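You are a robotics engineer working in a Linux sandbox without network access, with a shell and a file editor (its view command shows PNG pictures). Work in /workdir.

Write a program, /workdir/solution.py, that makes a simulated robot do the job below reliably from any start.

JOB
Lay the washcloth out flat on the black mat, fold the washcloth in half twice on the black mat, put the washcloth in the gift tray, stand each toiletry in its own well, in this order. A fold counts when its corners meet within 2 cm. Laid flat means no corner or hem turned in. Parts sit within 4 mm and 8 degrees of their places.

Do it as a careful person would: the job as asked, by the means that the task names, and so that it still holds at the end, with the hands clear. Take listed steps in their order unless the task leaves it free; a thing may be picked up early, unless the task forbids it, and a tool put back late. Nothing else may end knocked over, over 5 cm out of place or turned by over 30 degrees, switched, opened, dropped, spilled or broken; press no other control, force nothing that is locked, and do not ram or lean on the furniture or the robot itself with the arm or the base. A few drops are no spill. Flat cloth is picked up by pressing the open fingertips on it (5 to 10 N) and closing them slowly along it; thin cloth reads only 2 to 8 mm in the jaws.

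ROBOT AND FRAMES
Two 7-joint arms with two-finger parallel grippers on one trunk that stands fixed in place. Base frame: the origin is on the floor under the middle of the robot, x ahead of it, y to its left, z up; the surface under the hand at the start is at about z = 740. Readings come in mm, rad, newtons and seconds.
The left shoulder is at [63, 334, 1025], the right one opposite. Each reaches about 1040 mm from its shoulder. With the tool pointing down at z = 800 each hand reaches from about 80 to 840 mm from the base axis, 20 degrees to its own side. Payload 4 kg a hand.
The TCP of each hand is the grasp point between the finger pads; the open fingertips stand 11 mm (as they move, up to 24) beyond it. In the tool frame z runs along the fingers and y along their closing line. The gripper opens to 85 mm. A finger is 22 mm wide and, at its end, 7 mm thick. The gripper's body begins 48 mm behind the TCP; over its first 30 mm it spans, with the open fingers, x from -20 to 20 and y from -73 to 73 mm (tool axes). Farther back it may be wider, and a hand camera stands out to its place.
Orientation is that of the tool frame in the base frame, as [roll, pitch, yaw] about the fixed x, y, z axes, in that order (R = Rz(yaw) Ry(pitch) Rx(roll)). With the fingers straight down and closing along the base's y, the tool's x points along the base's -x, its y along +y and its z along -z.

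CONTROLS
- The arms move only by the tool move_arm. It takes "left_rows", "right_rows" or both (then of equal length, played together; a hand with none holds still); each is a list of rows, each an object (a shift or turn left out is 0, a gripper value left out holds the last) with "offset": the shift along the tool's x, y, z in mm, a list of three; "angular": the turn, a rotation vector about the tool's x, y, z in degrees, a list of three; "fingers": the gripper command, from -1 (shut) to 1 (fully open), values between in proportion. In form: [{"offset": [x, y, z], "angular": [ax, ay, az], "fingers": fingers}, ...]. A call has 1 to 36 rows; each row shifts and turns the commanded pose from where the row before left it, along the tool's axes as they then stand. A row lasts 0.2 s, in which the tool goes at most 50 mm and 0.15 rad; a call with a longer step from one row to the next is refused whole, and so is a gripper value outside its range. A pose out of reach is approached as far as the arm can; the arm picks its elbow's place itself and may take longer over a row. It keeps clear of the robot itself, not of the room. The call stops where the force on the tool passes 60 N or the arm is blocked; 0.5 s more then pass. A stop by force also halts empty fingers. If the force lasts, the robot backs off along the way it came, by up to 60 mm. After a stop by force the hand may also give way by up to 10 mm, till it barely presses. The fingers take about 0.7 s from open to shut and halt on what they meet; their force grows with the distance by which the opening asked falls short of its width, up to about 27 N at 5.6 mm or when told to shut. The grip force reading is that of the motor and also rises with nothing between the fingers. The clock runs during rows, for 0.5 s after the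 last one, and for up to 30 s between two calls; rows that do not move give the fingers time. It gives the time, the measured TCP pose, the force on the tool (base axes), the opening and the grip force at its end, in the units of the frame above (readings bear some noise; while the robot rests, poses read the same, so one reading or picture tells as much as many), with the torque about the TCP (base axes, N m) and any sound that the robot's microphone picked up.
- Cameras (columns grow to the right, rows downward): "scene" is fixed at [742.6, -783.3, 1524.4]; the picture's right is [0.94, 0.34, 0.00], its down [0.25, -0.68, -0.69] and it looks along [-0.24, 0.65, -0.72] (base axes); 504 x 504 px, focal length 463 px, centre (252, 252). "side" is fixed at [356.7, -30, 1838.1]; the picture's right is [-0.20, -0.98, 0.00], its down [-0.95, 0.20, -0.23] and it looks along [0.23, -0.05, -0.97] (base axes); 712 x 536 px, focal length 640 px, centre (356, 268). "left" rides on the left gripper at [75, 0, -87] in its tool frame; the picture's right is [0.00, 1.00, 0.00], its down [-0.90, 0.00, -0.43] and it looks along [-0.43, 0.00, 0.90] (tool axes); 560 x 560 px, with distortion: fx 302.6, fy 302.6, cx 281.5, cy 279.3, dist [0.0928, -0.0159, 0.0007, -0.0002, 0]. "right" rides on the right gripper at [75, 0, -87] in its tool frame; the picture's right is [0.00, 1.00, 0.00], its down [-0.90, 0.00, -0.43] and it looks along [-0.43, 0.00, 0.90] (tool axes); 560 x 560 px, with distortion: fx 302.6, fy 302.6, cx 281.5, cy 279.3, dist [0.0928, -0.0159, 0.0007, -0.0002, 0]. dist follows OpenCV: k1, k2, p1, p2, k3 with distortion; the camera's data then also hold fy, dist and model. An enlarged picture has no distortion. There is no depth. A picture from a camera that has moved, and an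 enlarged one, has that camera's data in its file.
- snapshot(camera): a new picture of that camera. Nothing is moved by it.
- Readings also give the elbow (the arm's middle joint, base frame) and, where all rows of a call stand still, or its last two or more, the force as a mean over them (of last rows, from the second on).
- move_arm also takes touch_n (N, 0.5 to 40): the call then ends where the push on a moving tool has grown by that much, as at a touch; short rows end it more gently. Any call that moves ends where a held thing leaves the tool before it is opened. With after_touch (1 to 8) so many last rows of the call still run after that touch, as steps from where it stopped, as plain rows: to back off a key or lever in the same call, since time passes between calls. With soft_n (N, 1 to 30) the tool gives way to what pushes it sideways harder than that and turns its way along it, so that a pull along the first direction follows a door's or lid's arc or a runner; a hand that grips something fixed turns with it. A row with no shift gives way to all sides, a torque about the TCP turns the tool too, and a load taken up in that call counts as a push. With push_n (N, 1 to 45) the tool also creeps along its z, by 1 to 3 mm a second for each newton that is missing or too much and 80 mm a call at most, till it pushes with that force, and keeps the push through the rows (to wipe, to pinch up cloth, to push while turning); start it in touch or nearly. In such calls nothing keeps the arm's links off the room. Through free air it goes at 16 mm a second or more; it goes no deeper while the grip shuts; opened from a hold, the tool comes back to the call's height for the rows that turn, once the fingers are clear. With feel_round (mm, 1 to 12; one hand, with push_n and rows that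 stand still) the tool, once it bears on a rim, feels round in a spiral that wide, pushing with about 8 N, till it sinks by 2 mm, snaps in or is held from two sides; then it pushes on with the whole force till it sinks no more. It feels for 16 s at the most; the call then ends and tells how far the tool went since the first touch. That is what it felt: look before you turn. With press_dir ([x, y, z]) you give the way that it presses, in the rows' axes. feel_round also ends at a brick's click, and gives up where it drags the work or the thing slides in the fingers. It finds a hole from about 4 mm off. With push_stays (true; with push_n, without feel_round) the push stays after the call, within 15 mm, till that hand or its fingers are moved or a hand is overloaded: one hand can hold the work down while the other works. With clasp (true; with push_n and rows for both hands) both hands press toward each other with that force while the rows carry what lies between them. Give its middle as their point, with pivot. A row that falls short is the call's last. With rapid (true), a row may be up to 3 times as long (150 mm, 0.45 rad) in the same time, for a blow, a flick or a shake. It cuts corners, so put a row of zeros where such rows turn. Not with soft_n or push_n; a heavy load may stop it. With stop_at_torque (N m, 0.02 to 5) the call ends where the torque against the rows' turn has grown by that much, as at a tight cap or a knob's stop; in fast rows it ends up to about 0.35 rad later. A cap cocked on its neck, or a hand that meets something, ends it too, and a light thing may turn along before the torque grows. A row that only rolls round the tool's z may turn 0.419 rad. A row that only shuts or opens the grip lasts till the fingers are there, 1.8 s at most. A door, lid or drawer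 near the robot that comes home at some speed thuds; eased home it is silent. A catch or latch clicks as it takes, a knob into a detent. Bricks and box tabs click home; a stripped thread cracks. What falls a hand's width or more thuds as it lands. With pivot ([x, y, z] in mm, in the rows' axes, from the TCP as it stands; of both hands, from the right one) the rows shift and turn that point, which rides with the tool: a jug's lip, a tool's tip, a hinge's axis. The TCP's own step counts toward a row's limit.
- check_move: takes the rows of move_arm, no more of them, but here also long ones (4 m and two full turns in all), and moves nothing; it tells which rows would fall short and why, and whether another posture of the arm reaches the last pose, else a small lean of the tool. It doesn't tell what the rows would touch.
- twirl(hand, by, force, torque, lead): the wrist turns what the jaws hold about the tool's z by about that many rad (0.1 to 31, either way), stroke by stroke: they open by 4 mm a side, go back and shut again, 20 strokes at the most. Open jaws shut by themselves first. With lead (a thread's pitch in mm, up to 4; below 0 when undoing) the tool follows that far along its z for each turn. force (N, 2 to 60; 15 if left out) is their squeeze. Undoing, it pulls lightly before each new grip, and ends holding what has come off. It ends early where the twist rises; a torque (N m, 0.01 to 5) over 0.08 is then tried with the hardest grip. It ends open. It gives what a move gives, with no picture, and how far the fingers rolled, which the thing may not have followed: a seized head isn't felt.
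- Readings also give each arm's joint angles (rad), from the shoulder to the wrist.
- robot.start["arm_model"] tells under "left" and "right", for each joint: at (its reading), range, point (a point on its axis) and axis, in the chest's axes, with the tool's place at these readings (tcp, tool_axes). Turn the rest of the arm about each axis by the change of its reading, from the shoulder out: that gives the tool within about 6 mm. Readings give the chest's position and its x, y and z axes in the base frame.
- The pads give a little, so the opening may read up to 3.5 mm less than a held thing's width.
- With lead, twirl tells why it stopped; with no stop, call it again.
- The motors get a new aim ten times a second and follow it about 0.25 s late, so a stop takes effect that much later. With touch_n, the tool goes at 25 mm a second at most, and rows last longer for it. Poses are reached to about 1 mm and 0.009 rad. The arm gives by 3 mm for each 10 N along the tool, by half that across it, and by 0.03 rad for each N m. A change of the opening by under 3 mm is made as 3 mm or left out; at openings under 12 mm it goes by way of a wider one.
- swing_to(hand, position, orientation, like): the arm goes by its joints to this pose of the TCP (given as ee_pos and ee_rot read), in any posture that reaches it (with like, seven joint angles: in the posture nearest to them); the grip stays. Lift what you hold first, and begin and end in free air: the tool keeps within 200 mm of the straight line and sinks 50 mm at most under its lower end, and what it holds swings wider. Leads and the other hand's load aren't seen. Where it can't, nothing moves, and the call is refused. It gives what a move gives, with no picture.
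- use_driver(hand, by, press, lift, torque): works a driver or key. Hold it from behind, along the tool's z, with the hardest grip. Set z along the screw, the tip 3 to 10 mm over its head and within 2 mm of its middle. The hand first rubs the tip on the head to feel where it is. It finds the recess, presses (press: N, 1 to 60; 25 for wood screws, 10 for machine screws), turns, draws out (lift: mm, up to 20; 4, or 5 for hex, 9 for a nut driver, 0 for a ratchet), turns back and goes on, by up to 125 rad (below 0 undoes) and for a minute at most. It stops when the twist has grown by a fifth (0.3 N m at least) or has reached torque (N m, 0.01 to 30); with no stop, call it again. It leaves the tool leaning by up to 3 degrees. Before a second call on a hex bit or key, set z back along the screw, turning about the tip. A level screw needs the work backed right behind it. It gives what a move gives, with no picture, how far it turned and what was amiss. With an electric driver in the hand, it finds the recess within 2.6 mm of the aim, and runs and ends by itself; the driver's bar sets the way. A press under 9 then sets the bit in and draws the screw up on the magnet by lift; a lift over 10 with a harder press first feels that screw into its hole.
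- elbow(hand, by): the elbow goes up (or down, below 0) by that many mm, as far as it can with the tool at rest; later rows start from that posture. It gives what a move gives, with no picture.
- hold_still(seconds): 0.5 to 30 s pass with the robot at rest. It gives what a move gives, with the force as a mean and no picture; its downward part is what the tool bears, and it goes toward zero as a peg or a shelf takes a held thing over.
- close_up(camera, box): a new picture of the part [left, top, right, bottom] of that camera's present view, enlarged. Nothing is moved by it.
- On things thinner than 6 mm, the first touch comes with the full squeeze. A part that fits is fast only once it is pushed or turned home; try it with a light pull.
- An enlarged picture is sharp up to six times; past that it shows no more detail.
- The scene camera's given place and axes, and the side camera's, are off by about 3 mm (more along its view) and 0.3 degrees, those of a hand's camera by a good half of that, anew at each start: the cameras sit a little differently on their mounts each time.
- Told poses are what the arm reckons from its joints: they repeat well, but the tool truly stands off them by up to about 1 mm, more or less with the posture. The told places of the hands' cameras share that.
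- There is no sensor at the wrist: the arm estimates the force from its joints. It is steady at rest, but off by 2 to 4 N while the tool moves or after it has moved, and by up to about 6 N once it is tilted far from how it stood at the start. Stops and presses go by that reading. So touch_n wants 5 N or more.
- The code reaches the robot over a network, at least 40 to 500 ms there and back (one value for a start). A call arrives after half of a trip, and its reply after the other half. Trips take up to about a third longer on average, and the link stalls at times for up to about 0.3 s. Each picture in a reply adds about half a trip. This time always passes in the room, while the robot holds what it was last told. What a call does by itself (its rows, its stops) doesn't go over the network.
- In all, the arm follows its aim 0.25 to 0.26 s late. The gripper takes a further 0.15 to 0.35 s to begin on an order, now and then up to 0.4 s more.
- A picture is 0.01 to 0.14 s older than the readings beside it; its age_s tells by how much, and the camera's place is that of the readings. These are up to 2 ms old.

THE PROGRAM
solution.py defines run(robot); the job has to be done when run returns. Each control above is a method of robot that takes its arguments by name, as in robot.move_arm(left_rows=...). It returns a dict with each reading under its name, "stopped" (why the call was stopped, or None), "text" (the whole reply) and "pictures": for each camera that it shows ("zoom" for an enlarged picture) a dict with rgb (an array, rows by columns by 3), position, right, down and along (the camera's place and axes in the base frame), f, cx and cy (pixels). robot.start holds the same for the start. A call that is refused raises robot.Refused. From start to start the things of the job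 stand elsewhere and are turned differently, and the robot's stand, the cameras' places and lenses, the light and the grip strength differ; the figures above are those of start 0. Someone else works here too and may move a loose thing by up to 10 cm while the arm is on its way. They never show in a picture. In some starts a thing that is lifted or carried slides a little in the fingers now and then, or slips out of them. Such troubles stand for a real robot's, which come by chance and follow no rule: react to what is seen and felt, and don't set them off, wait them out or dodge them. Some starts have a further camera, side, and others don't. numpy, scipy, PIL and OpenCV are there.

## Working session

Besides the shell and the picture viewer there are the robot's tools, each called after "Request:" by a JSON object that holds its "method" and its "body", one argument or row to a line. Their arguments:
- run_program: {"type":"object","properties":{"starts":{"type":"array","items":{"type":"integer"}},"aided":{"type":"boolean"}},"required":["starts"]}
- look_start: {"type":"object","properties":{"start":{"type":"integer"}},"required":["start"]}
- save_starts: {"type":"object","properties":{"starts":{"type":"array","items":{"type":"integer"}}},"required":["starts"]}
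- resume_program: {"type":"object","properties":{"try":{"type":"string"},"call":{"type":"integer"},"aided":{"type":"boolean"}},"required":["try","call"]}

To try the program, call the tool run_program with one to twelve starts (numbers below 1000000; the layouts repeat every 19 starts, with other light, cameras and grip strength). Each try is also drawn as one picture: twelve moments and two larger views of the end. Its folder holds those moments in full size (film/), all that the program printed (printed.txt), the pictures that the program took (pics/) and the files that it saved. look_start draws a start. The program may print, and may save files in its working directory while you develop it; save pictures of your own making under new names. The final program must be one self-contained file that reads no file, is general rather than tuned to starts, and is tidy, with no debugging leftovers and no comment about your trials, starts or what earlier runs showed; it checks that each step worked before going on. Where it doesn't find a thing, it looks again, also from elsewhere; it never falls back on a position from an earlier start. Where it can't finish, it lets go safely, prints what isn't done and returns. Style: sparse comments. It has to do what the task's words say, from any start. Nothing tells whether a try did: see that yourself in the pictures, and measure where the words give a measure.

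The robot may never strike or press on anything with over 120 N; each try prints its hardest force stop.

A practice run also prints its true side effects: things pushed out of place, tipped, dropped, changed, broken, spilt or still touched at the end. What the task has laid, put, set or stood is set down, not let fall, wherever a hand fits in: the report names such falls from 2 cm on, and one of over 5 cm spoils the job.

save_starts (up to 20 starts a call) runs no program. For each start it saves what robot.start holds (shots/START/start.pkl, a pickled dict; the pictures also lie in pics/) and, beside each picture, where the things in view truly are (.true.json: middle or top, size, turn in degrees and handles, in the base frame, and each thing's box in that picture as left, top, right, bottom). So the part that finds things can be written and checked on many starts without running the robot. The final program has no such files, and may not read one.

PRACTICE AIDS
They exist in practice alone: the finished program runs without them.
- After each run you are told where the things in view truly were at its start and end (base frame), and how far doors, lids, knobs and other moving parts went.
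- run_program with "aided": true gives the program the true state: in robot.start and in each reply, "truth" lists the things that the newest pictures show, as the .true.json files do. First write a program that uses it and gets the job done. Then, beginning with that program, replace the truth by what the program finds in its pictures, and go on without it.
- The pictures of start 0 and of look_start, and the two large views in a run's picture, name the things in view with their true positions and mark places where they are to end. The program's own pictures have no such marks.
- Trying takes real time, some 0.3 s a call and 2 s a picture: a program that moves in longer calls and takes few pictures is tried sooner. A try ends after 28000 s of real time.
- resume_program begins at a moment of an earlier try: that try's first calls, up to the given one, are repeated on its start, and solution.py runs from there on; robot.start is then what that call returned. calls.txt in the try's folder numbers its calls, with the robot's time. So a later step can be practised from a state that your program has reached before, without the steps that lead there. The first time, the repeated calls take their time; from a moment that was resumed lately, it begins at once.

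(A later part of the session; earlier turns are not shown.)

View /workdir/dev/v.png

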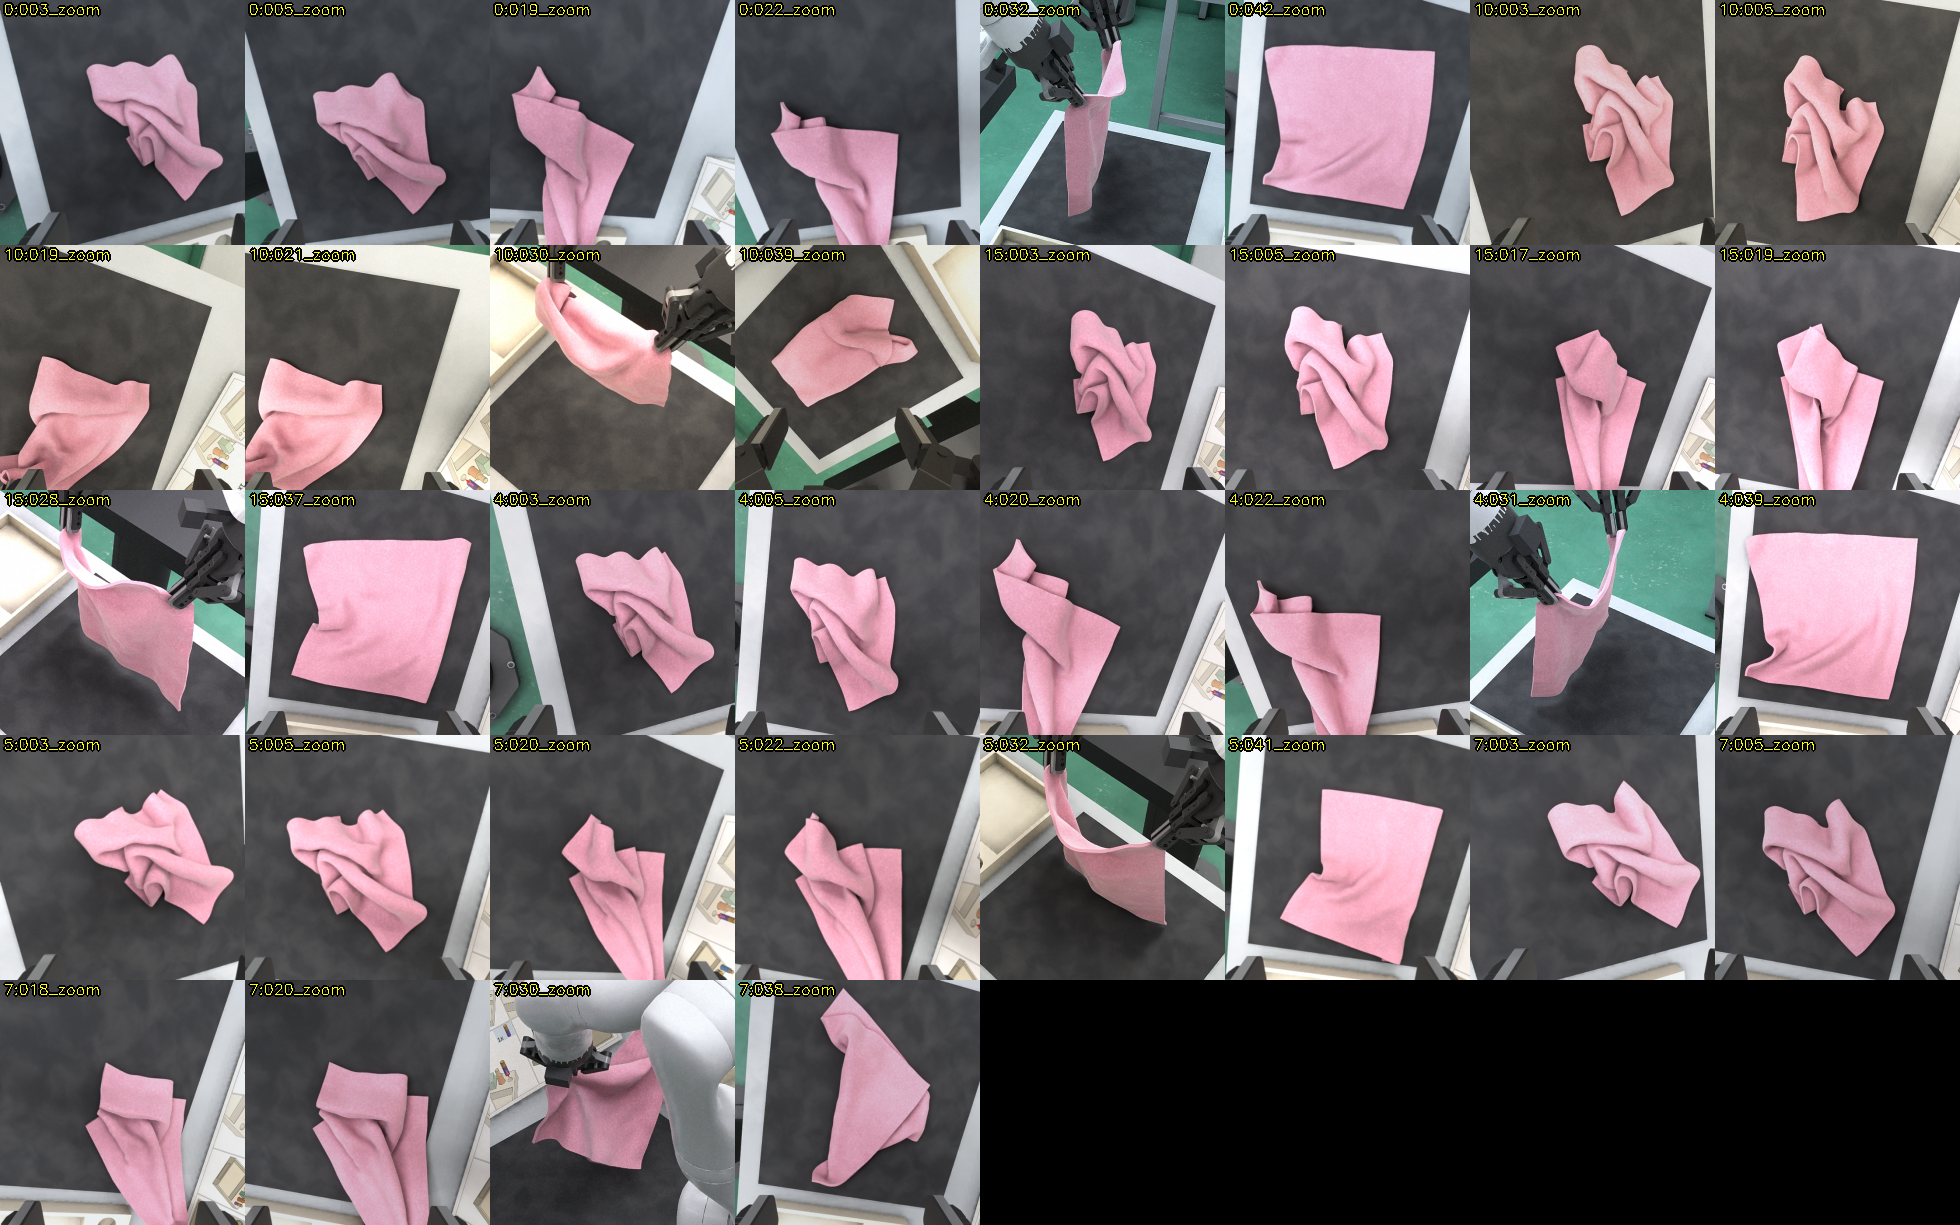

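```bash
cd /workdir && ls -la . src dev && cat src/a_motion.py
```

```text
.:
total 64
drwxr-xr-x  9 agent agent  4096 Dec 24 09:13 .
drwxr-xr-x 22 root  root   4096 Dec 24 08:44 ..
drwxr-xr-x  2 agent agent  4096 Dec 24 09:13 __pycache__
drwxr-xr-x  2 agent agent  4096 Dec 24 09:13 dev
drwxr-xr-x  2 agent agent  4096 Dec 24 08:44 pics
drwxr-xr-x 25 agent agent  4096 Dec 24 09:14 runs
drwxr-xr-x 22 agent agent  4096 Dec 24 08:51 shots
-rw-r--r--  1 agent agent 22935 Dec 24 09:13 solution.py
drwxr-xr-x  2 agent agent  4096 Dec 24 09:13 src
drwxr-xr-x  3 agent agent  4096 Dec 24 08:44 start0

dev:
total 20376
drwxr-xr-x 2 agent agent    4096 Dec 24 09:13 .
drwxr-xr-x 9 agent agent    4096 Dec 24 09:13 ..
-rw-r--r-- 1 agent agent    3755 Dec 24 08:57 base.py
-rw-r--r-- 1 agent agent     894 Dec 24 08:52 e1.py
-rw-r--r-- 1 agent agent    1279 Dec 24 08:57 e2.py
-rw-r--r-- 1 agent agent    1327 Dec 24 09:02 e3.py
-rw-r--r-- 1 agent agent    1736 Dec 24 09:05 e4.py
-rw-r--r-- 1 agent agent    2093 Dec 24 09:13 e5.py
-rw-r--r-- 1 agent agent     849 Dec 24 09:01 k.py
-rw-r--r-- 1 agent agent 4419919 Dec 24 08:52 m_left.png
-rw-r--r-- 1 agent agent 4453023 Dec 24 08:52 m_right.png
-rw-r--r-- 1 agent agent 5072391 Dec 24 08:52 m_scene.png
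-rw-r--r-- 1 agent agent 3803072 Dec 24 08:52 m_side.png
-rw-r--r-- 1 agent agent     137 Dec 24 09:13 mk.sh
-rw-r--r-- 1 agent agent     549 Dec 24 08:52 mont.py
-rw-r--r-- 1 agent agent     826 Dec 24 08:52 ov.py
-rw-r--r-- 1 agent agent     337 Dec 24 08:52 ov2.py
-rw-r--r-- 1 agent agent    2239 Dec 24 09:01 shim.py
-rw-r--r-- 1 agent agent     833 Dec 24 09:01 t_cloth.py
-rw-r--r-- 1 agent agent     909 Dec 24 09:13 t_col.py
-rw-r--r-- 1 agent agent     730 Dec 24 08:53 tile.py
-rw-r--r-- 1 agent agent 3028772 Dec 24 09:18 v.png
-rw-r--r-- 1 agent agent    3403 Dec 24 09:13 x_common.py

src:
total 28
drwxr-xr-x 2 agent agent  4096 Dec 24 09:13 .
drwxr-xr-x 9 agent agent  4096 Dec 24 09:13 ..
-rw-r--r-- 1 agent agent 10141 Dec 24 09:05 a_motion.py
-rw-r--r-- 1 agent agent  5059 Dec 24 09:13 b_clothvis.py
import cv2
import numpy as np
from scipy import ndimage, optimize
from scipy.spatial.transform import Rotation as Rot

HANDS = ('left', 'right')
SIDE = {'left': 1.0, 'right': -1.0}
OTHER = {'left': 'right', 'right': 'left'}
UP = np.array([0.0, 0.0, 1.0])
UPPER_ARM, FOREARM, WRIST = 420.8, 314.4, 309.5


class Trouble(Exception):
    """A step did not work."""


# ---------------------------------------------------------------- geometry

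def vec(*a):
    return np.array(a, float)


def at(p, z):
    return vec(p[0], p[1], z)


def norm(v):
    return float(np.linalg.norm(v))


def unit(v):
    return np.asarray(v, float) / max(norm(v), 1e-9)


def heading(v):
    return float(np.degrees(np.arctan2(v[1], v[0])))


def toward(deg):
    return vec(np.cos(np.radians(deg)), np.sin(np.radians(deg)), 0)


def wrap(deg, period=360):
    return (deg + period / 2) % period - period / 2


def turn(axis, deg):
    return Rot.from_rotvec(unit(axis) * np.radians(deg)).as_matrix()


def down(yaw):
    """Fingers straight down, the camera on the side that `yaw` points to."""
    return turn(UP, yaw) @ np.diag([1.0, -1.0, -1.0])


def lean(R, way, deg):
    """Tips the tool so that the fingers point more along the level direction `way`."""
    return turn(np.cross(way, UP), deg) @ R


def tip_length(opening):
    """How far the fingertips stand beyond the TCP."""
    return np.sqrt(57.15 ** 2 - (opening / 2 - 6) ** 2) - 32.8


def shoulder(hand):
    return vec(60, 332 * SIDE[hand], 1025)


def zyz(M):
    return (np.arctan2(M[1, 2], M[0, 2]), np.arccos(np.clip(M[2, 2], -1, 1)), np.arctan2(M[2, 1], -M[2, 0]))


def posture(hand, p, R):
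    """Joint angles with the elbow up for a tool pose, or None if it is too far."""
    span = p - WRIST * R[:, 2] - shoulder(hand)
    d = norm(span)
    if not 250 < d < UPPER_ARM + FOREARM - 3:
        return None
    azimuth = np.arctan2(span[1], span[0])
    bend = np.arccos((d * d - UPPER_ARM ** 2 - FOREARM ** 2) / (2 * UPPER_ARM * FOREARM))
    upper = np.arccos(span[2] / d) - np.arctan2(FOREARM * np.sin(bend), UPPER_ARM + FOREARM * np.cos(bend))
    ca, sa, cf, sf = np.cos(azimuth), np.sin(azimuth), np.cos(upper + bend), np.sin(upper + bend)
    forearm = np.array([[ca * cf, -sa, ca * sf], [sa * cf, ca, sa * sf], [-sf, 0, cf]])
    a, b, c = zyz(forearm.T @ R * vec(-1, -1, 1))
    s = SIDE[hand]
    return vec(-s * azimuth, upper, 0, bend, s * a, b, s * c)


def ease(hand, p, R):
    """Roughly the radians left to the nearest joint limit; below 0 the pose is to be avoided."""
    q = posture(hand, p, R)
    if q is None:
        return -0.5 - abs(norm(p - WRIST * R[:, 2] - shoulder(hand)) - 500) / 500
    return min(q[3] - 0.3, 2.45 - q[3], 1.98 - q[5], q[5] - 0.15, 2.85 - abs(q[6]), 2.6 - abs(q[4]))


def between(a, b, step=35.0, spin=0.13, rows=1):
    """Poses (p, R, opening) along the straight way from pose a to pose b."""
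    shift = b[0] - a[0]
    rotation = Rot.from_matrix(a[1].T @ b[1]).as_rotvec()
    n = max(rows, int(np.ceil(norm(shift) / step)), int(np.ceil(norm(rotation) / spin)))
    opening = b[2] if len(b) > 2 else None
    return [(a[0] + shift * k / n, a[1] @ Rot.from_rotvec(rotation * k / n).as_matrix(), opening)
            for k in range(1, n + 1)]


# ---------------------------------------------------------------- pictures

class View:
    """A picture with its camera."""

    def __init__(self, picture):
        self.rgb = picture['rgb']
        self.origin = np.array(picture['position'], float)
        self.axes = np.array([unit(picture[k]) for k in ('right', 'down', 'along')])
        self.focal = vec(picture['f'], picture.get('fy', picture['f']))
        self.centre = vec(picture['cx'], picture['cy']) - 0.5
        self.dist = np.array(picture.get('dist', np.zeros(5)), float)
        self.size = vec(self.rgb.shape[1], self.rgb.shape[0])

    def distort(self, xy):
        k1, k2, p1, p2, k3 = self.dist
        x, y = xy[..., 0], xy[..., 1]
        r = np.minimum(x * x + y * y, 2.5)
        gain = 1 + r * (k1 + r * (k2 + r * k3))
        return np.stack([x * gain + 2 * p1 * x * y + p2 * (r + 2 * x * x),
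                         y * gain + 2 * p2 * x * y + p1 * (r + 2 * y * y)], -1)

    def project(self, points):
        c = (np.asarray(points, float) - self.origin) @ self.axes.T
        return self.distort(np.clip(c[..., :2] / np.maximum(c[..., 2:], 1e-3), -9, 9)) * self.focal + self.centre

    def rays(self, pixels):
        seen = (np.asarray(pixels, float) - self.centre) / self.focal
        xy = seen.copy()
        for _ in range(10):
            xy += seen - self.distort(xy)
        return np.concatenate([xy, np.ones_like(xy[..., :1])], -1) @ self.axes

    def on_plane(self, pixels, z):
        d = self.rays(pixels)
        return self.origin + d * ((z - self.origin[2]) / np.minimum(d[..., 2:], -1e-3))

    def inside(self, pixels, margin=0):
        return np.all((pixels >= margin) & (pixels <= self.size - 1 - margin), -1)

    def sample(self, image, points):
        """Values of `image`, laid out like this picture, at a grid of places in the room."""
        uv = self.project(points).astype(np.float32)
        return cv2.remap(image, uv[..., 0], uv[..., 1], cv2.INTER_LINEAR)


# ---------------------------------------------------------------- the robot

class Rig:
    """Moves in base-frame poses and keeps the latest readings."""

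    def __init__(self, robot):
        self.robot = robot
        self.state = dict(robot.start)

    def call(self, name, **arguments):
        reply = getattr(self.robot, name)(**arguments)
        self.state.update(reply)
        note(self, name, reply)  # DEV
        return reply

    def pose(self, hand):
        return (np.array(self.state[hand + '_ee_pos'], float),
                Rot.from_euler('xyz', self.state[hand + '_ee_rot']).as_matrix())

    def width(self, hand):
        return self.state[hand + '_width']

    def force(self, hand):
        return np.array(self.state[hand + '_force'], float)

    def rows(self, hand, poses):
        p, R = self.pose(hand)
        rows = []
        for q, Q, opening in poses:
            row = {'offset': (R.T @ (q - p)).tolist(),
                   'angular': Rot.from_matrix(R.T @ Q).as_rotvec(degrees=True).tolist()}
            if opening is not None:
                row['fingers'] = float(np.clip(opening / 42.5 - 1, -1, 1))
            rows.append(row)
            p, R = q, Q
        return rows

    def play(self, paths, **options):
        """Runs each hand's list of poses; False if the move was stopped or fell short."""
        n = max(len(path) for path in paths.values())
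        paths = {hand: path + path[-1:] * (n - len(path)) for hand, path in paths.items()}
        for first in range(0, n, 36):
            part = {hand: path[first:first + 36] for hand, path in paths.items()}
            reply = self.call('move_arm', **{h + '_rows': self.rows(h, part[h]) for h in part}, **options)
            if reply['stopped'] or any(norm(self.pose(h)[0] - part[h][-1][0]) > 12 for h in part):
                return False
        return True

    def move(self, goals, step=35.0, **options):
        """Takes each hand straight through its list of poses, the hands keeping time with each other."""
        last = {hand: self.pose(hand) for hand in goals}
        paths = {hand: [] for hand in goals}
        for stage in zip(*goals.values()):
            n = max(len(between(last[hand], goal, step)) for hand, goal in zip(goals, stage))
            for hand, goal in zip(goals, stage):
                paths[hand] += between(last[hand], goal, step, rows=n)
                last[hand] = goal
        return self.play(paths, **options)

    def go(self, hand, p, R=None, opening=None, step=35.0, **options):
        return self.move({hand: [(p, self.pose(hand)[1] if R is None else R, opening)]}, step, **options)

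    def fingers(self, hands, *openings, **options):
        rows = [{'fingers': float(np.clip(w / 42.5 - 1, -1, 1))} for w in openings]
        self.call('move_arm', **{hand + '_rows': rows for hand in hands}, **options)

    def swing(self, hand, p, R):
        like = posture(hand, p, R)
        if like is None:
            return False
        try:
            reply = self.call('swing_to', hand=hand, position=p.tolist(),
                              orientation=Rot.from_matrix(R).as_euler('xyz').tolist(), like=like.tolist())
        except self.robot.Refused as why:
            log('swing refused', why)  # DEV
            return False
        return not reply['stopped']

    def snap(self, camera):
        return View(self.call('snapshot', camera=camera)['pictures'][camera])

    def zoom(self, camera, view, points, margin=10):
        """An enlarged picture of the part of `view` that shows these points."""
        uv = view.project(points)
        half = min((uv.max(0) - uv.min(0)).max() / 2 + margin, view.size.min() / 2)
        middle = np.clip((uv.max(0) + uv.min(0)) / 2, half, view.size - half)
        box = [int(round(v)) for v in (*(middle - half), *(middle + half))]
        return View(self.call('close_up', camera=camera, box=box)['pictures']['zoom'])

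    def travel(self, hand, p, R, opening=None, step=45.0):
        """A straight move that turns the wrist the way round that its last joint allows."""
        start, S = self.pose(hand)
        axis = np.cross(S[:, 2], R[:, 2])
        tilt = unit(axis) * np.arctan2(norm(axis), S[:, 2] @ R[:, 2])
        rest = (Rot.from_rotvec(tilt).as_matrix() @ S).T @ R
        roll = np.arctan2(rest[1, 0], rest[0, 0])
        goal = posture(hand, p, R)
        if goal is not None:
            wanted = SIDE[hand] * (goal[6] - self.state[hand + '_joint angles'][6])
            roll = wanted + wrap(roll - wanted, 2 * np.pi)
        n = max(1, int(np.ceil(norm(p - start) / step)), int(np.ceil(np.hypot(roll, norm(tilt)) / 0.145)))
        return self.play({hand: [(start + (p - start) * s, Rot.from_rotvec(tilt * s).as_matrix() @ S
                                  @ Rot.from_rotvec(UP * roll * s).as_matrix(), opening)
                                 for s in np.arange(1, n + 1) / n]})
```

```bash
cd /workdir && cat src/b_clothvis.py dev/shim.py dev/x_common.py dev/e5.py dev/mk.sh
```

```text
# ---------------------------------------------------------------- seeing the cloth

def chroma(rgb):
    """Log ratios of red and of blue to green."""
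    c = np.log(rgb.astype(np.float32) + 4)
    return c[..., 0] - c[..., 1], c[..., 2] - c[..., 1]


def largest(mask):
    labels, n = ndimage.label(mask)
    return labels == 1 + np.argmax(np.bincount(labels.ravel())[1:]) if n else mask


def border(mask):
    found = cv2.findContours(mask.astype(np.uint8), cv2.RETR_EXTERNAL, cv2.CHAIN_APPROX_NONE)[0]
    return max(found, key=cv2.contourArea)[:, 0].astype(float)


def area(outline):
    return cv2.contourArea(outline[:, :2].astype(np.float32), oriented=True)


def pink_mask(view):
    rgb = cv2.GaussianBlur(view.rgb.astype(np.float32), (0, 0), 0.8)
    red, blue = chroma(rgb)
    excess = rgb[..., 0] - rgb[..., 1]
    core = largest(ndimage.binary_opening((red > 0.2) & (blue > -0.03) & (blue < 0.75 * red) & (excess > 20)))
    if core.sum() < 150:
        return None
    level = np.median(excess[core])
    pale = (rgb[..., 0] > 235) & (excess > 12) & (blue > 0)
    mask = ((excess > 0.42 * level) & (red > 0.15) | pale) & (blue > -0.06)
    return ndimage.binary_fill_holes(ndimage.binary_propagation(core & mask, mask=mask))


def cloth_outline(view, z):
    """The cloth's outline on the plane at height z: anticlockwise, a point for each millimetre."""
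    mask = pink_mask(view)
    if mask is None:
        return None
    line = view.on_plane(ndimage.gaussian_filter1d(border(mask), 1.0, axis=0, mode='wrap'), z)
    line = line if area(line) > 0 else line[::-1]
    line = np.vstack([line, line[:1]])
    run = np.r_[0, np.cumsum(np.linalg.norm(np.diff(line, axis=0), axis=1))]
    if not 200 < run[-1] < 4000:
        return None
    return np.column_stack([np.interp(np.arange(int(run[-1])), run, line[:, k]) for k in range(3)])


def middle(outline):
    m = cv2.moments(outline[:, :2].astype(np.float32))
    return vec(m['m10'] / m['m00'], m['m01'] / m['m00'], outline[0, 2])


class Corner:
    """A sharp, roughly square tip of an outline."""

    def __init__(self, outline, index):
        self.index = index
        sides, anchors, self.lengths = [], [], []
        for way in (1, -1):
            run = outline[(index + way * np.arange(260)) % len(outline)]
            anchor = run[4:17].mean(0)
            side = unit(run[11:17].mean(0) - run[4:10].mean(0))
            chords = run[8:] - run[:-8]
            bent = chords[4:] @ side < 0.8 * np.linalg.norm(chords[4:], axis=1)
            self.lengths.append(8 + (np.argmax(bent) if bent.any() else len(bent)))
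            sides.append(side)
            anchors.append(anchor)
        self.sides = sides
        self.angle = np.degrees(np.arccos(np.clip(sides[0] @ sides[1], -1, 1)))
        self.inward = unit(sides[0] + sides[1])
        along = np.linalg.lstsq(np.column_stack([sides[0], -sides[1]]), anchors[1] - anchors[0], rcond=None)[0]
        self.point = anchors[0] + along[0] * sides[0]
        half = np.radians(self.angle / 2)
        self.radius = norm(self.point - outline[index]) * np.sin(half) / max(1 - np.sin(half), 0.05)


def sharp_corners(outline):
    ahead, behind = np.roll(outline, -7, 0) - outline, outline - np.roll(outline, 7, 0)
    bend = np.degrees(np.arctan2(np.cross(behind, ahead)[:, 2], (ahead * behind).sum(1)))
    peaks = np.flatnonzero((bend > 45) & (bend == ndimage.maximum_filter1d(bend, 21, mode='wrap')))
    found = [Corner(outline, i) for i in peaks]
    return [c for c in found if 55 < c.angle < 112 and c.radius < 6.5]


def meet(origins, directions):
    """The point nearest to several rays, and by how much they miss it."""
    across = [np.eye(3) - np.outer(d, d) for d in map(unit, directions)]
    point = np.linalg.solve(sum(across), sum(A @ o for A, o in zip(across, origins)))
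    return point, max(norm(A @ (point - o)) for A, o in zip(across, origins))


def lying_corners(views, z):
    """Corners seen from two places, with their true heights, the most open first."""
    outlines = [cloth_outline(view, z) for view in views]
    if any(outline is None for outline in outlines):
        return []
    first, second = map(sharp_corners, outlines)
    found = []
    for a in first:
        for b in second:
            if norm(a.point - b.point) < 12 and a.inward @ b.inward > 0.9:
                origins = [view.origin for view in views]
                point, miss = meet(origins, [a.point - origins[0], b.point - origins[1]])
                if miss < 2.5:
                    best = max(a, b, key=lambda c: min(c.lengths))
                    best.height = point[2] - z
                    best.point = at(point, z)
                    best.score = (min(70, *best.lengths) + 0.1 * min(100, max(best.lengths))
                                  - 4 * max(0, abs(best.height) - 4) - 1.5 * max(0, abs(a.angle + b.angle - 180) / 2 - 8)
                                  - 6 * max(0, (a.radius + b.radius) / 2 - 3.5))
                    found.append(best)
    return sorted(found, key=lambda c: -c.score)

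import time as _time
_LOG = open('log.txt', 'w'); _T0 = _time.time(); _N = [0]; VERBOSE = [1]
np.set_printoptions(precision=1, suppress=True, linewidth=200)
def _fmt(x):
    if isinstance(x, (float, np.floating)): return '%.2f' % x
    if isinstance(x, np.ndarray): return str(np.round(x.astype(float), 1).tolist())
    if isinstance(x, (list, tuple)): return '(' + ', '.join(_fmt(v) for v in x) + ')'
    return str(x)
def log(*a):
    _LOG.write(' '.join(_fmt(x) for x in a) + '\n'); _LOG.flush()
_PREV = {}
def truth(rig, name, key='centre'):
    for t in rig.state.get('truth') or []:
        if t['name'] == name and key in t: return t
def note(rig, name, rep):
    _N[0] += 1
    s = '#%d %s' % (_N[0], name[:5])
    if 't' in rep:
        s += ' t=%.1f r=%d' % (rep['t'], _time.time() - _T0)
        for h in HANDS:
            cur = np.array(rep[h + '_ee_pos'] + [rep[h + '_width'], rep[h + '_gripper_force'] / 3, rep[h + '_joint angles'][6] * 30])
            if h not in _PREV or np.abs(cur - _PREV[h]).max() > 0.7:
                s += ' | %s %s F%s w%.1f g%.0f' % (h[0].upper(), rep[h + '_ee_pos'], rep[h + '_force'], rep[h + '_width'], rep[h + '_gripper_force'])
                if VERBOSE[0] > 1: s += ' q%s' % np.round(rep[h + '_joint angles'], 1).tolist()
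            _PREV[h] = cur
        t = truth(rig, 'washcloth')
        if t:
            c = np.array(t['own_corners']).astype(int)
            if 'c' not in _PREV or np.abs(c - _PREV['c']).max() > 1:
                s += ' | C ' + ' '.join(','.join(map(str, v)) for v in c) + ' o%.2f top%d' % (t['lies_open'], t['top_z']); _PREV['c'] = c
    log(s.replace(', ', ','))
    for l in rep['text'].split('\n'):
        if not l.startswith(('t:', 'left_', 'right_', 'chest', 'taken')) and 'joints allow' not in l and 'of its own' not in l:
            log('   >>', l.split('; the commanded')[0][:220])
def show(rig, cam, P, r):
    if cam not in _PREV: 
        try: _PREV[cam] = View(rig.robot.start['pictures'][cam]) if cam in rig.robot.start['pictures'] else rig.snap(cam)
        except Exception: return
    return rig.zoom(cam, _PREV[cam], P + r * np.vstack([np.eye(3), -np.eye(3)]))
def corners(rig): return np.array(truth(rig, 'washcloth')['own_corners'], float)

import pickle, glob
KEYS = {(533, 50): 0, (576, 190): 1, (500, 269): 2, (501, 239): 3, (543, 120): 4, (518, 142): 5, (517, 175): 6, (492, 203): 7, (484, 289): 8, (415, 148): 9, (477, 183): 10, (546, 161): 11, (496, 231): 12, (527, 84): 13, (628, 76): 14, (514, 306): 15, (538, 110): 16, (471, 199): 17, (534, 263): 18}
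def layout(rig):
    m = np.array(truth(rig, 'washcloth')['centre'][:2])
    return KEYS[min(KEYS, key=lambda k: norm(m - k))]
def matc(rig): return at(np.array(truth(rig, 'gift tray')['centre']) + vec(25, 320, 0), 742)
def tcp(tip, R, w=0): return tip - tip_length(w) * R[:, 2]
def best_R(hand, tip, axis_heading):
    out = []
    for yaw in (axis_heading + 90, axis_heading - 90):
        for l in (0, 10, -10, 20, -20):
            R = lean(down(yaw), toward(yaw), l)
            out.append((min(0.3, ease(hand, tcp(tip, R), R), ease(hand, tcp(tip + UP * 120, R), R)) - abs(l) * 0.005, yaw, l, R))
    b = max(out, key=lambda o: o[0]); log('bestR', hand, b[:3]); return b[3]
def pinch(rig, G, w=40, f=7):
    for h, (tip, R) in G.items():
        rig.travel(h, tcp(tip + UP * 130, R), R)
    rig.move({h: [(tcp(tip + UP * 60, R), R, w), (tcp(tip + UP * 10, R, w), R, w)] for h, (tip, R) in G.items()}, 25)
    rig.fingers(G, *[w] * 5, push_n=f)
    rig.fingers(G, *np.linspace(w, 12, 6)[1:], 0, 0, 0, push_n=f)
def park(rig, h):
    s = SIDE[h]; rig.travel(h, vec(400, s * 480, 1000), down(s * 90))
def overhead(rig, h, P, height=330, yaw=90):
    R = lean(down(yaw), toward(yaw), 10)
    rig.travel(h, P + UP * height - R @ vec(75, 0, -87), R)
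    return rig.snap(h)
CAM = vec(75, 0, -87)
def cam_pose(h, eye, target, yaws):
    out = []
    for yaw in yaws:
        R0 = down(yaw)
        for aim in (12, 4, 20):
            ray = R0 @ vec(-np.sin(np.radians(aim)), 0, np.cos(np.radians(aim))); want = unit(target - eye)
            ax = np.cross(ray, want); R = turn(ax, np.degrees(np.arcsin(norm(ax)))) @ R0
            p = eye - R @ CAM
            out.append((min(0.25, ease(h, p, R)) - abs(aim - 12) * 0.01 - 0.001 * abs(yaw - yaws[0]), p, R))
    return max(out, key=lambda o: o[0])[1:]
def square(P, r): return P + r * np.array([[1, 1, 0], [1, -1, 0], [-1, 1, 0], [-1, -1, 0]])
def look(rig, h, target, off, H=380, r=170, yaws=(100, 80, 60, 30, 0)):
    p, R = cam_pose(h, target + off + UP * H, target, yaws)
    rig.travel(h, p, R, 85)
    v = View(rig.robot.start['pictures'][h]) if h in rig.robot.start['pictures'] else _PREV.get('v' + h) or rig.snap(h); _PREV['v' + h] = v
    p, R = rig.pose(h); v.origin = p + R @ CAM; v.axes = np.array([[0, 1, 0], [-.9028, 0, -.43], [-.43, 0, .9028]]) @ R.T
    return rig.zoom(h, v, square(target, r), 0)
def stereo(rig, target, tag, oy=0):
    vs = [look(rig, 'left', target, vec(dx, oy, 0), 340, 150) for dx in (-110, 20)]
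    cs = lying_corners(vs, 745.5); C = corners(rig)
    for c in cs:
        k = np.argmin(np.linalg.norm((C - c.point)[:, :2], axis=1))
        log('CORNER', tag, k, 'err', norm((C[k] - c.point)[:2]), 'score', c.score, 'h', c.height, 'ang', c.angle, 'rad', c.radius, 'len', *c.lengths)
    return cs
def pinch(rig, G, w=55, f=7):
    for h, (tip, R) in G.items():
        rig.travel(h, tcp(tip + UP * 110, R), R, w)
    rig.move({h: [(tcp(tip + UP * 10, R, w), R, w)] for h, (tip, R) in G.items()}, 25)
    rig.fingers(G, *[w] * 4, push_n=f)
    rig.fingers(G, *np.arange(w - 8, 16, -8), 0, push_n=f)
def run(robot):
    rig = Rig(robot); L = layout(rig); M = matc(rig); C = corners(rig)
    m = at(truth(rig, 'washcloth')['centre'], 745)
    A = stereo(rig, m, 'first')[0]
    rig.travel('left', vec(400, M[1] + 200, 1020), down(100))
    tip = at(A.point + A.inward * 22, 744)
    R = best_R('right', tip, heading(A.inward)); pinch(rig, {'right': (tip, R)})
    out = -A.inward if L % 2 == 0 else turn(UP, 30) @ -A.inward
    rig.go('right', tcp(tip + UP * 60, R), R, step=20)
    for dist in (110, 170):
        hold = tip + out * dist + UP * 70
        rig.go('right', tcp(hold, R), R, step=20)
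        cs = stereo(rig, at(hold - out * 210, 745), dist, 50)
        cs = [c for c in cs if 170 < norm(c.point - hold) < 250 and c.score > 35]
        if cs: break
    else: return
    B = cs[0]; tipB = at(B.point + B.inward * 22, 744)
    RB = best_R('left', tipB, heading(B.inward)); pinch(rig, {'left': (tipB, RB)})
    rig.go('left', tcp(tipB + UP * 70, RB), RB, step=20)
    tips = {'left': tipB + UP * 70, 'right': hold}; Rs = {'left': RB, 'right': R}; inw = {'left': B.inward, 'right': A.inward}
    span0 = norm(tips['left'] - tips['right']); h0 = heading(tips['left'] - tips['right'])
    log('span', span0, h0, 'inward rel', [wrap(heading(inw[h]) - h0) for h in HANDS])
    c = M + vec(-35, -35, 0)
    def both(x, z, span, fwd):
        G = {}
        for h in HANDS:
            Q = down(heading(Rs[h][:, 0]) + 90 - h0)
            Q = lean(lean(Q, vec(0, -SIDE[h], 0), 20), vec(1, 0, 0), fwd)
            G[h] = (tcp(c + vec(x, SIDE[h] * span / 2, z), Q), Q)
        log('ease', [ease(h, *G[h]) for h in HANDS])
        return G
    def mv(*Gs, step=25): return rig.move({h: [G[h] for G in Gs] for h in HANDS}, step)
    mv(both(0, 280, 185, 30)); show(rig, 'scene', c + UP * 150, 220)
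    mv(both(150, 260, 185, 30), both(150, 205, 185, 30), both(-90, 15, 185, 30), both(-100, 10, 185, 30))
    rig.fingers(HANDS, 40)
    mv(both(-130, 100, 200, 30))
    rig.travel('right', vec(400, -300, 950), down(heading(rig.pose('right')[1][:, 0])))
    look(rig, 'left', c, vec(-30, 0, 0))
cd /workdir; cat src/a_motion.py src/b_clothvis.py dev/shim.py dev/x_common.py $1 > solution.py; python3 -m py_compile solution.py; date
```

View /workdir/start0/pics/000_side.png

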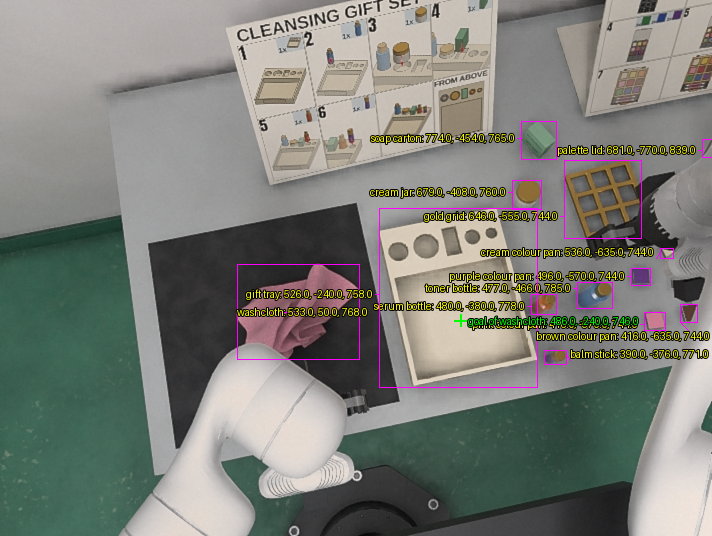

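```bash
cd /workdir && ls runs runs/007_start0 runs/007_start0/pics && cat dev/tile.py && cat runs/007_start0/log.txt | cut -c1-260
```

```text
runs:
002_start0
003_start10
003_start4
004_start10
004_start4
005_start10
005_start3
005_start4
005_start5
005_start6
005_start7
006_start10
006_start3
006_start4
006_start5
006_start6
006_start7
007_start0
007_start10
007_start15
007_start4
007_start5
007_start7

runs/007_start0:
calls.txt
film
film.png
log.txt
pics
printed.txt
solution.py

runs/007_start0/pics:
000_left.json
000_left.png
000_right.json
000_right.png
000_scene.json
000_scene.png
000_side.json
000_side.png
003_zoom.json
003_zoom.png
005_zoom.json
005_zoom.png
019_zoom.json
019_zoom.png
022_zoom.json
022_zoom.png
032_zoom.json
032_zoom.png
042_zoom.json
042_zoom.png
import sys,cv2,numpy as np,glob,os
# tile.py out cols size files...
out,cols,sz=sys.argv[1],int(sys.argv[2]),int(sys.argv[3])
ims=[]
for f in sys.argv[4:]:
    im=cv2.imread(f); k=sz/max(im.shape[:2]); im=cv2.resize(im,None,fx=k,fy=k,interpolation=cv2.INTER_AREA if k<1 else cv2.INTER_CUBIC)
    c=np.zeros((sz,sz,3),np.uint8); c[:im.shape[0],:im.shape[1]]=im[:sz,:sz]
    p=f.split('/'); lab=(p[1].split('_start')[-1]+':' if p[0]=='runs' else '')+os.path.basename(f)[:-4]
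    cv2.putText(c,lab,(3,14),0,0.5,(0,0,0),3); cv2.putText(c,lab,(3,14),0,0.5,(0,255,255),1); ims.append(c)
while len(ims)%cols: ims.append(np.zeros((sz,sz,3),np.uint8))
cv2.imwrite(out,np.vstack([np.hstack(ims[i:i+cols]) for i in range(0,len(ims),cols)]))
#1 move_ t=7.1 r=6 | L [445.6,-5.7,986.5] F[0.2,2.4,-1.7] w85.1 g0 | R [504.0,-433.1,1024.1] F[0.2,-0.5,0.0] w85.1 g0 | C 538,116,749 492,31,745 572,-81,745 579,120,745 o0.29 top807
#2 close
#3 move_ t=9.2 r=9 | L [537.9,-4.7,985.7] F[0.7,0.6,-2.4] w85.1 g0
#4 close
CORNER first 2 err 1.38 score 75.31 h 0.50 ang 90.18 rad 4.44 len 93 88
CORNER first 1 err 44.20 score -17.37 h 13.40 ang 98.22 rad 4.43 len 17 47
#5 move_ t=12.5 r=13 | L [400.0,281.3,1019.8] F[0.8,0.6,-2.7] w85.1 g0
bestR right (0.30, 167.79, 0)
#6 move_ t=20.5 r=19 | R [565.4,-113.9,897.7] F[-1.6,-0.7,-0.2] w55.1 g0
#7 move_ t=22.6 r=21 | R [575.3,-60.5,878.3] F[0.5,0.1,0.1] w55.1 g0
#8 move_ t=24.4 r=24 | R [575.9,-60.2,774.0] F[0.7,-0.6,-0.2] w55.1 g0
#9 move_ t=26.1 r=28 | R [576.3,-59.4,765.2] F[-0.3,0.4,4.3] w55.5 g1
#10 move_ t=30.6 r=43 | R [577.5,-56.7,769.2] F[-0.2,4.6,6.6] w4.8 g17 | C 535,116,749 492,31,745 578,-58,746 579,120,745 o0.28 top806
#11 move_ t=32.1 r=48 | R [574.6,-63.8,822.9] F[-1.0,1.0,-0.6] w4.4 g17 | C 534,117,749 492,31,745 574,-65,799 579,120,745 o0.28 top812
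#12 move_ t=34.2 r=56 | R [551.4,-167.9,838.3] F[-0.2,2.6,0.4] w4.4 g17 | C 478,110,754 492,31,745 551,-169,815 637,35,749 o0.40 top827
#13 move_ t=36.5 r=62 | L [526.8,19.4,999.8] F[1.2,2.1,-1.3] w85.1 g0
#14 close
#15 move_ t=39.4 r=71 | L [601.6,18.9,995.6] F[0.6,1.0,-1.4] w85.1 g0
#16 close
CORNER 110 3 err 0.17 score 69.85 h 6.00 ang 101.56 rad 2.62 len 113 206
bestR left (0.30, -60.22, 0)
#17 move_ t=44.3 r=85 | L [617.9,24.0,878.2] F[1.6,1.8,-0.6] w55.1 g0
#18 move_ t=46.2 r=90 | L [617.0,23.6,774.1] F[0.8,0.1,-2.4] w55.1 g0
#19 move_ t=47.8 r=96 | L [618.1,24.4,764.6] F[-2.1,2.5,5.9] w55.9 g2
#20 move_ t=55.5 r=123 | L [615.2,19.3,768.5] F[-3.8,-2.8,4.9] w8.5 g8 | C 478,111,753 492,31,745 551,-169,815 618,20,751 o0.40 top827
#21 move_ t=57.9 r=134 | L [620.0,28.0,832.7] F[2.2,0.0,-2.0] w8.1 g8 | C 476,109,752 492,31,745 552,-169,815 622,29,815 o0.42 top827
span 203.06 71.18 inward rel (138.61, 6.61)
ease (0.37, -0.09)
#22 move_ t=60.9 r=147 | L [504.2,146.7,1041.5] F[1.4,1.3,-0.6] w8.1 g6 | R [504.6,-55.5,1041.5] F[-1.3,-0.2,-1.8] w4.4 g17 | C 479,194,784 490,-48,769 517,-49,1022 514,142,1028 o0.13 top1047
#23 close
ease (0.46, -0.25)
ease (0.32, -0.15)
ease (-1.05, -0.49)
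ease (-1.07, -0.47)
#24 move_ t=66.9 r=172 | L [427.5,145.9,786.7] F[1.3,1.5,-1.3] w8.1 g6 | R [415.4,-56.2,776.2] F[-0.4,-0.2,-0.6] w4.4 g16 | C 643,203,745 661,-73,745 427,-49,757 437,142,773 o0.78 top795
   >> left hand out of reach, approached as far as the arm can: row 23 (row 23: joint 4 at its end (1 is at the shoulder); short by 17.0 mm and 0.0 rad)
#25 move_ t=68.6 r=178 | L [427.3,146.8,786.8] F[0.9,-0.1,-1.1] w40.0 g0 | R [415.5,-56.0,776.3] F[-0.1,0.1,-1.0] w40.3 g0 | C 643,203,745 661,-73,745 413,-65,773 447,150,780 o0.82 top786
ease (-1.09, -0.31)
#26 move_ t=70.4 r=182 | L [423.6,146.8,796.2] F[1.5,-0.3,-0.5] w40.0 g0 | R [405.2,-58.4,797.3] F[1.0,0.7,-1.4] w40.3 g0 | C 643,203,745 661,-73,745 397,-62,760 421,142,778 o0.86 top778
   >> left hand out of reach, approached as far as the arm can: row 1 (row 1: joint 4 at its end (1 is at the shoulder); short by 13.0 mm and 0.0 rad)
#27 move_ t=78.4 r=199 | R [399.8,-250.4,920.4] F[-0.3,-0.1,-1.8] w40.3 g0
#28 move_ t=81.1 r=207 | R [399.9,-300.3,950.0] F[1.0,1.7,0.2] w40.3 g0
#29 move_ t=86.0 r=211 | L [503.8,-10.5,1022.2] F[1.2,1.4,-2.1] w85.1 g0 | C 643,203,745 661,-73,745 397,-62,760 376,147,745 o0.88 top776
#30 close
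```

```bash
cd /workdir && python3 dev/tile.py dev/v.png 4 400 $(for s in 0 4 5 15; do ls runs/007_start$s/pics/*zoom.png | tail -2; done)
```

```text
(no output)
```

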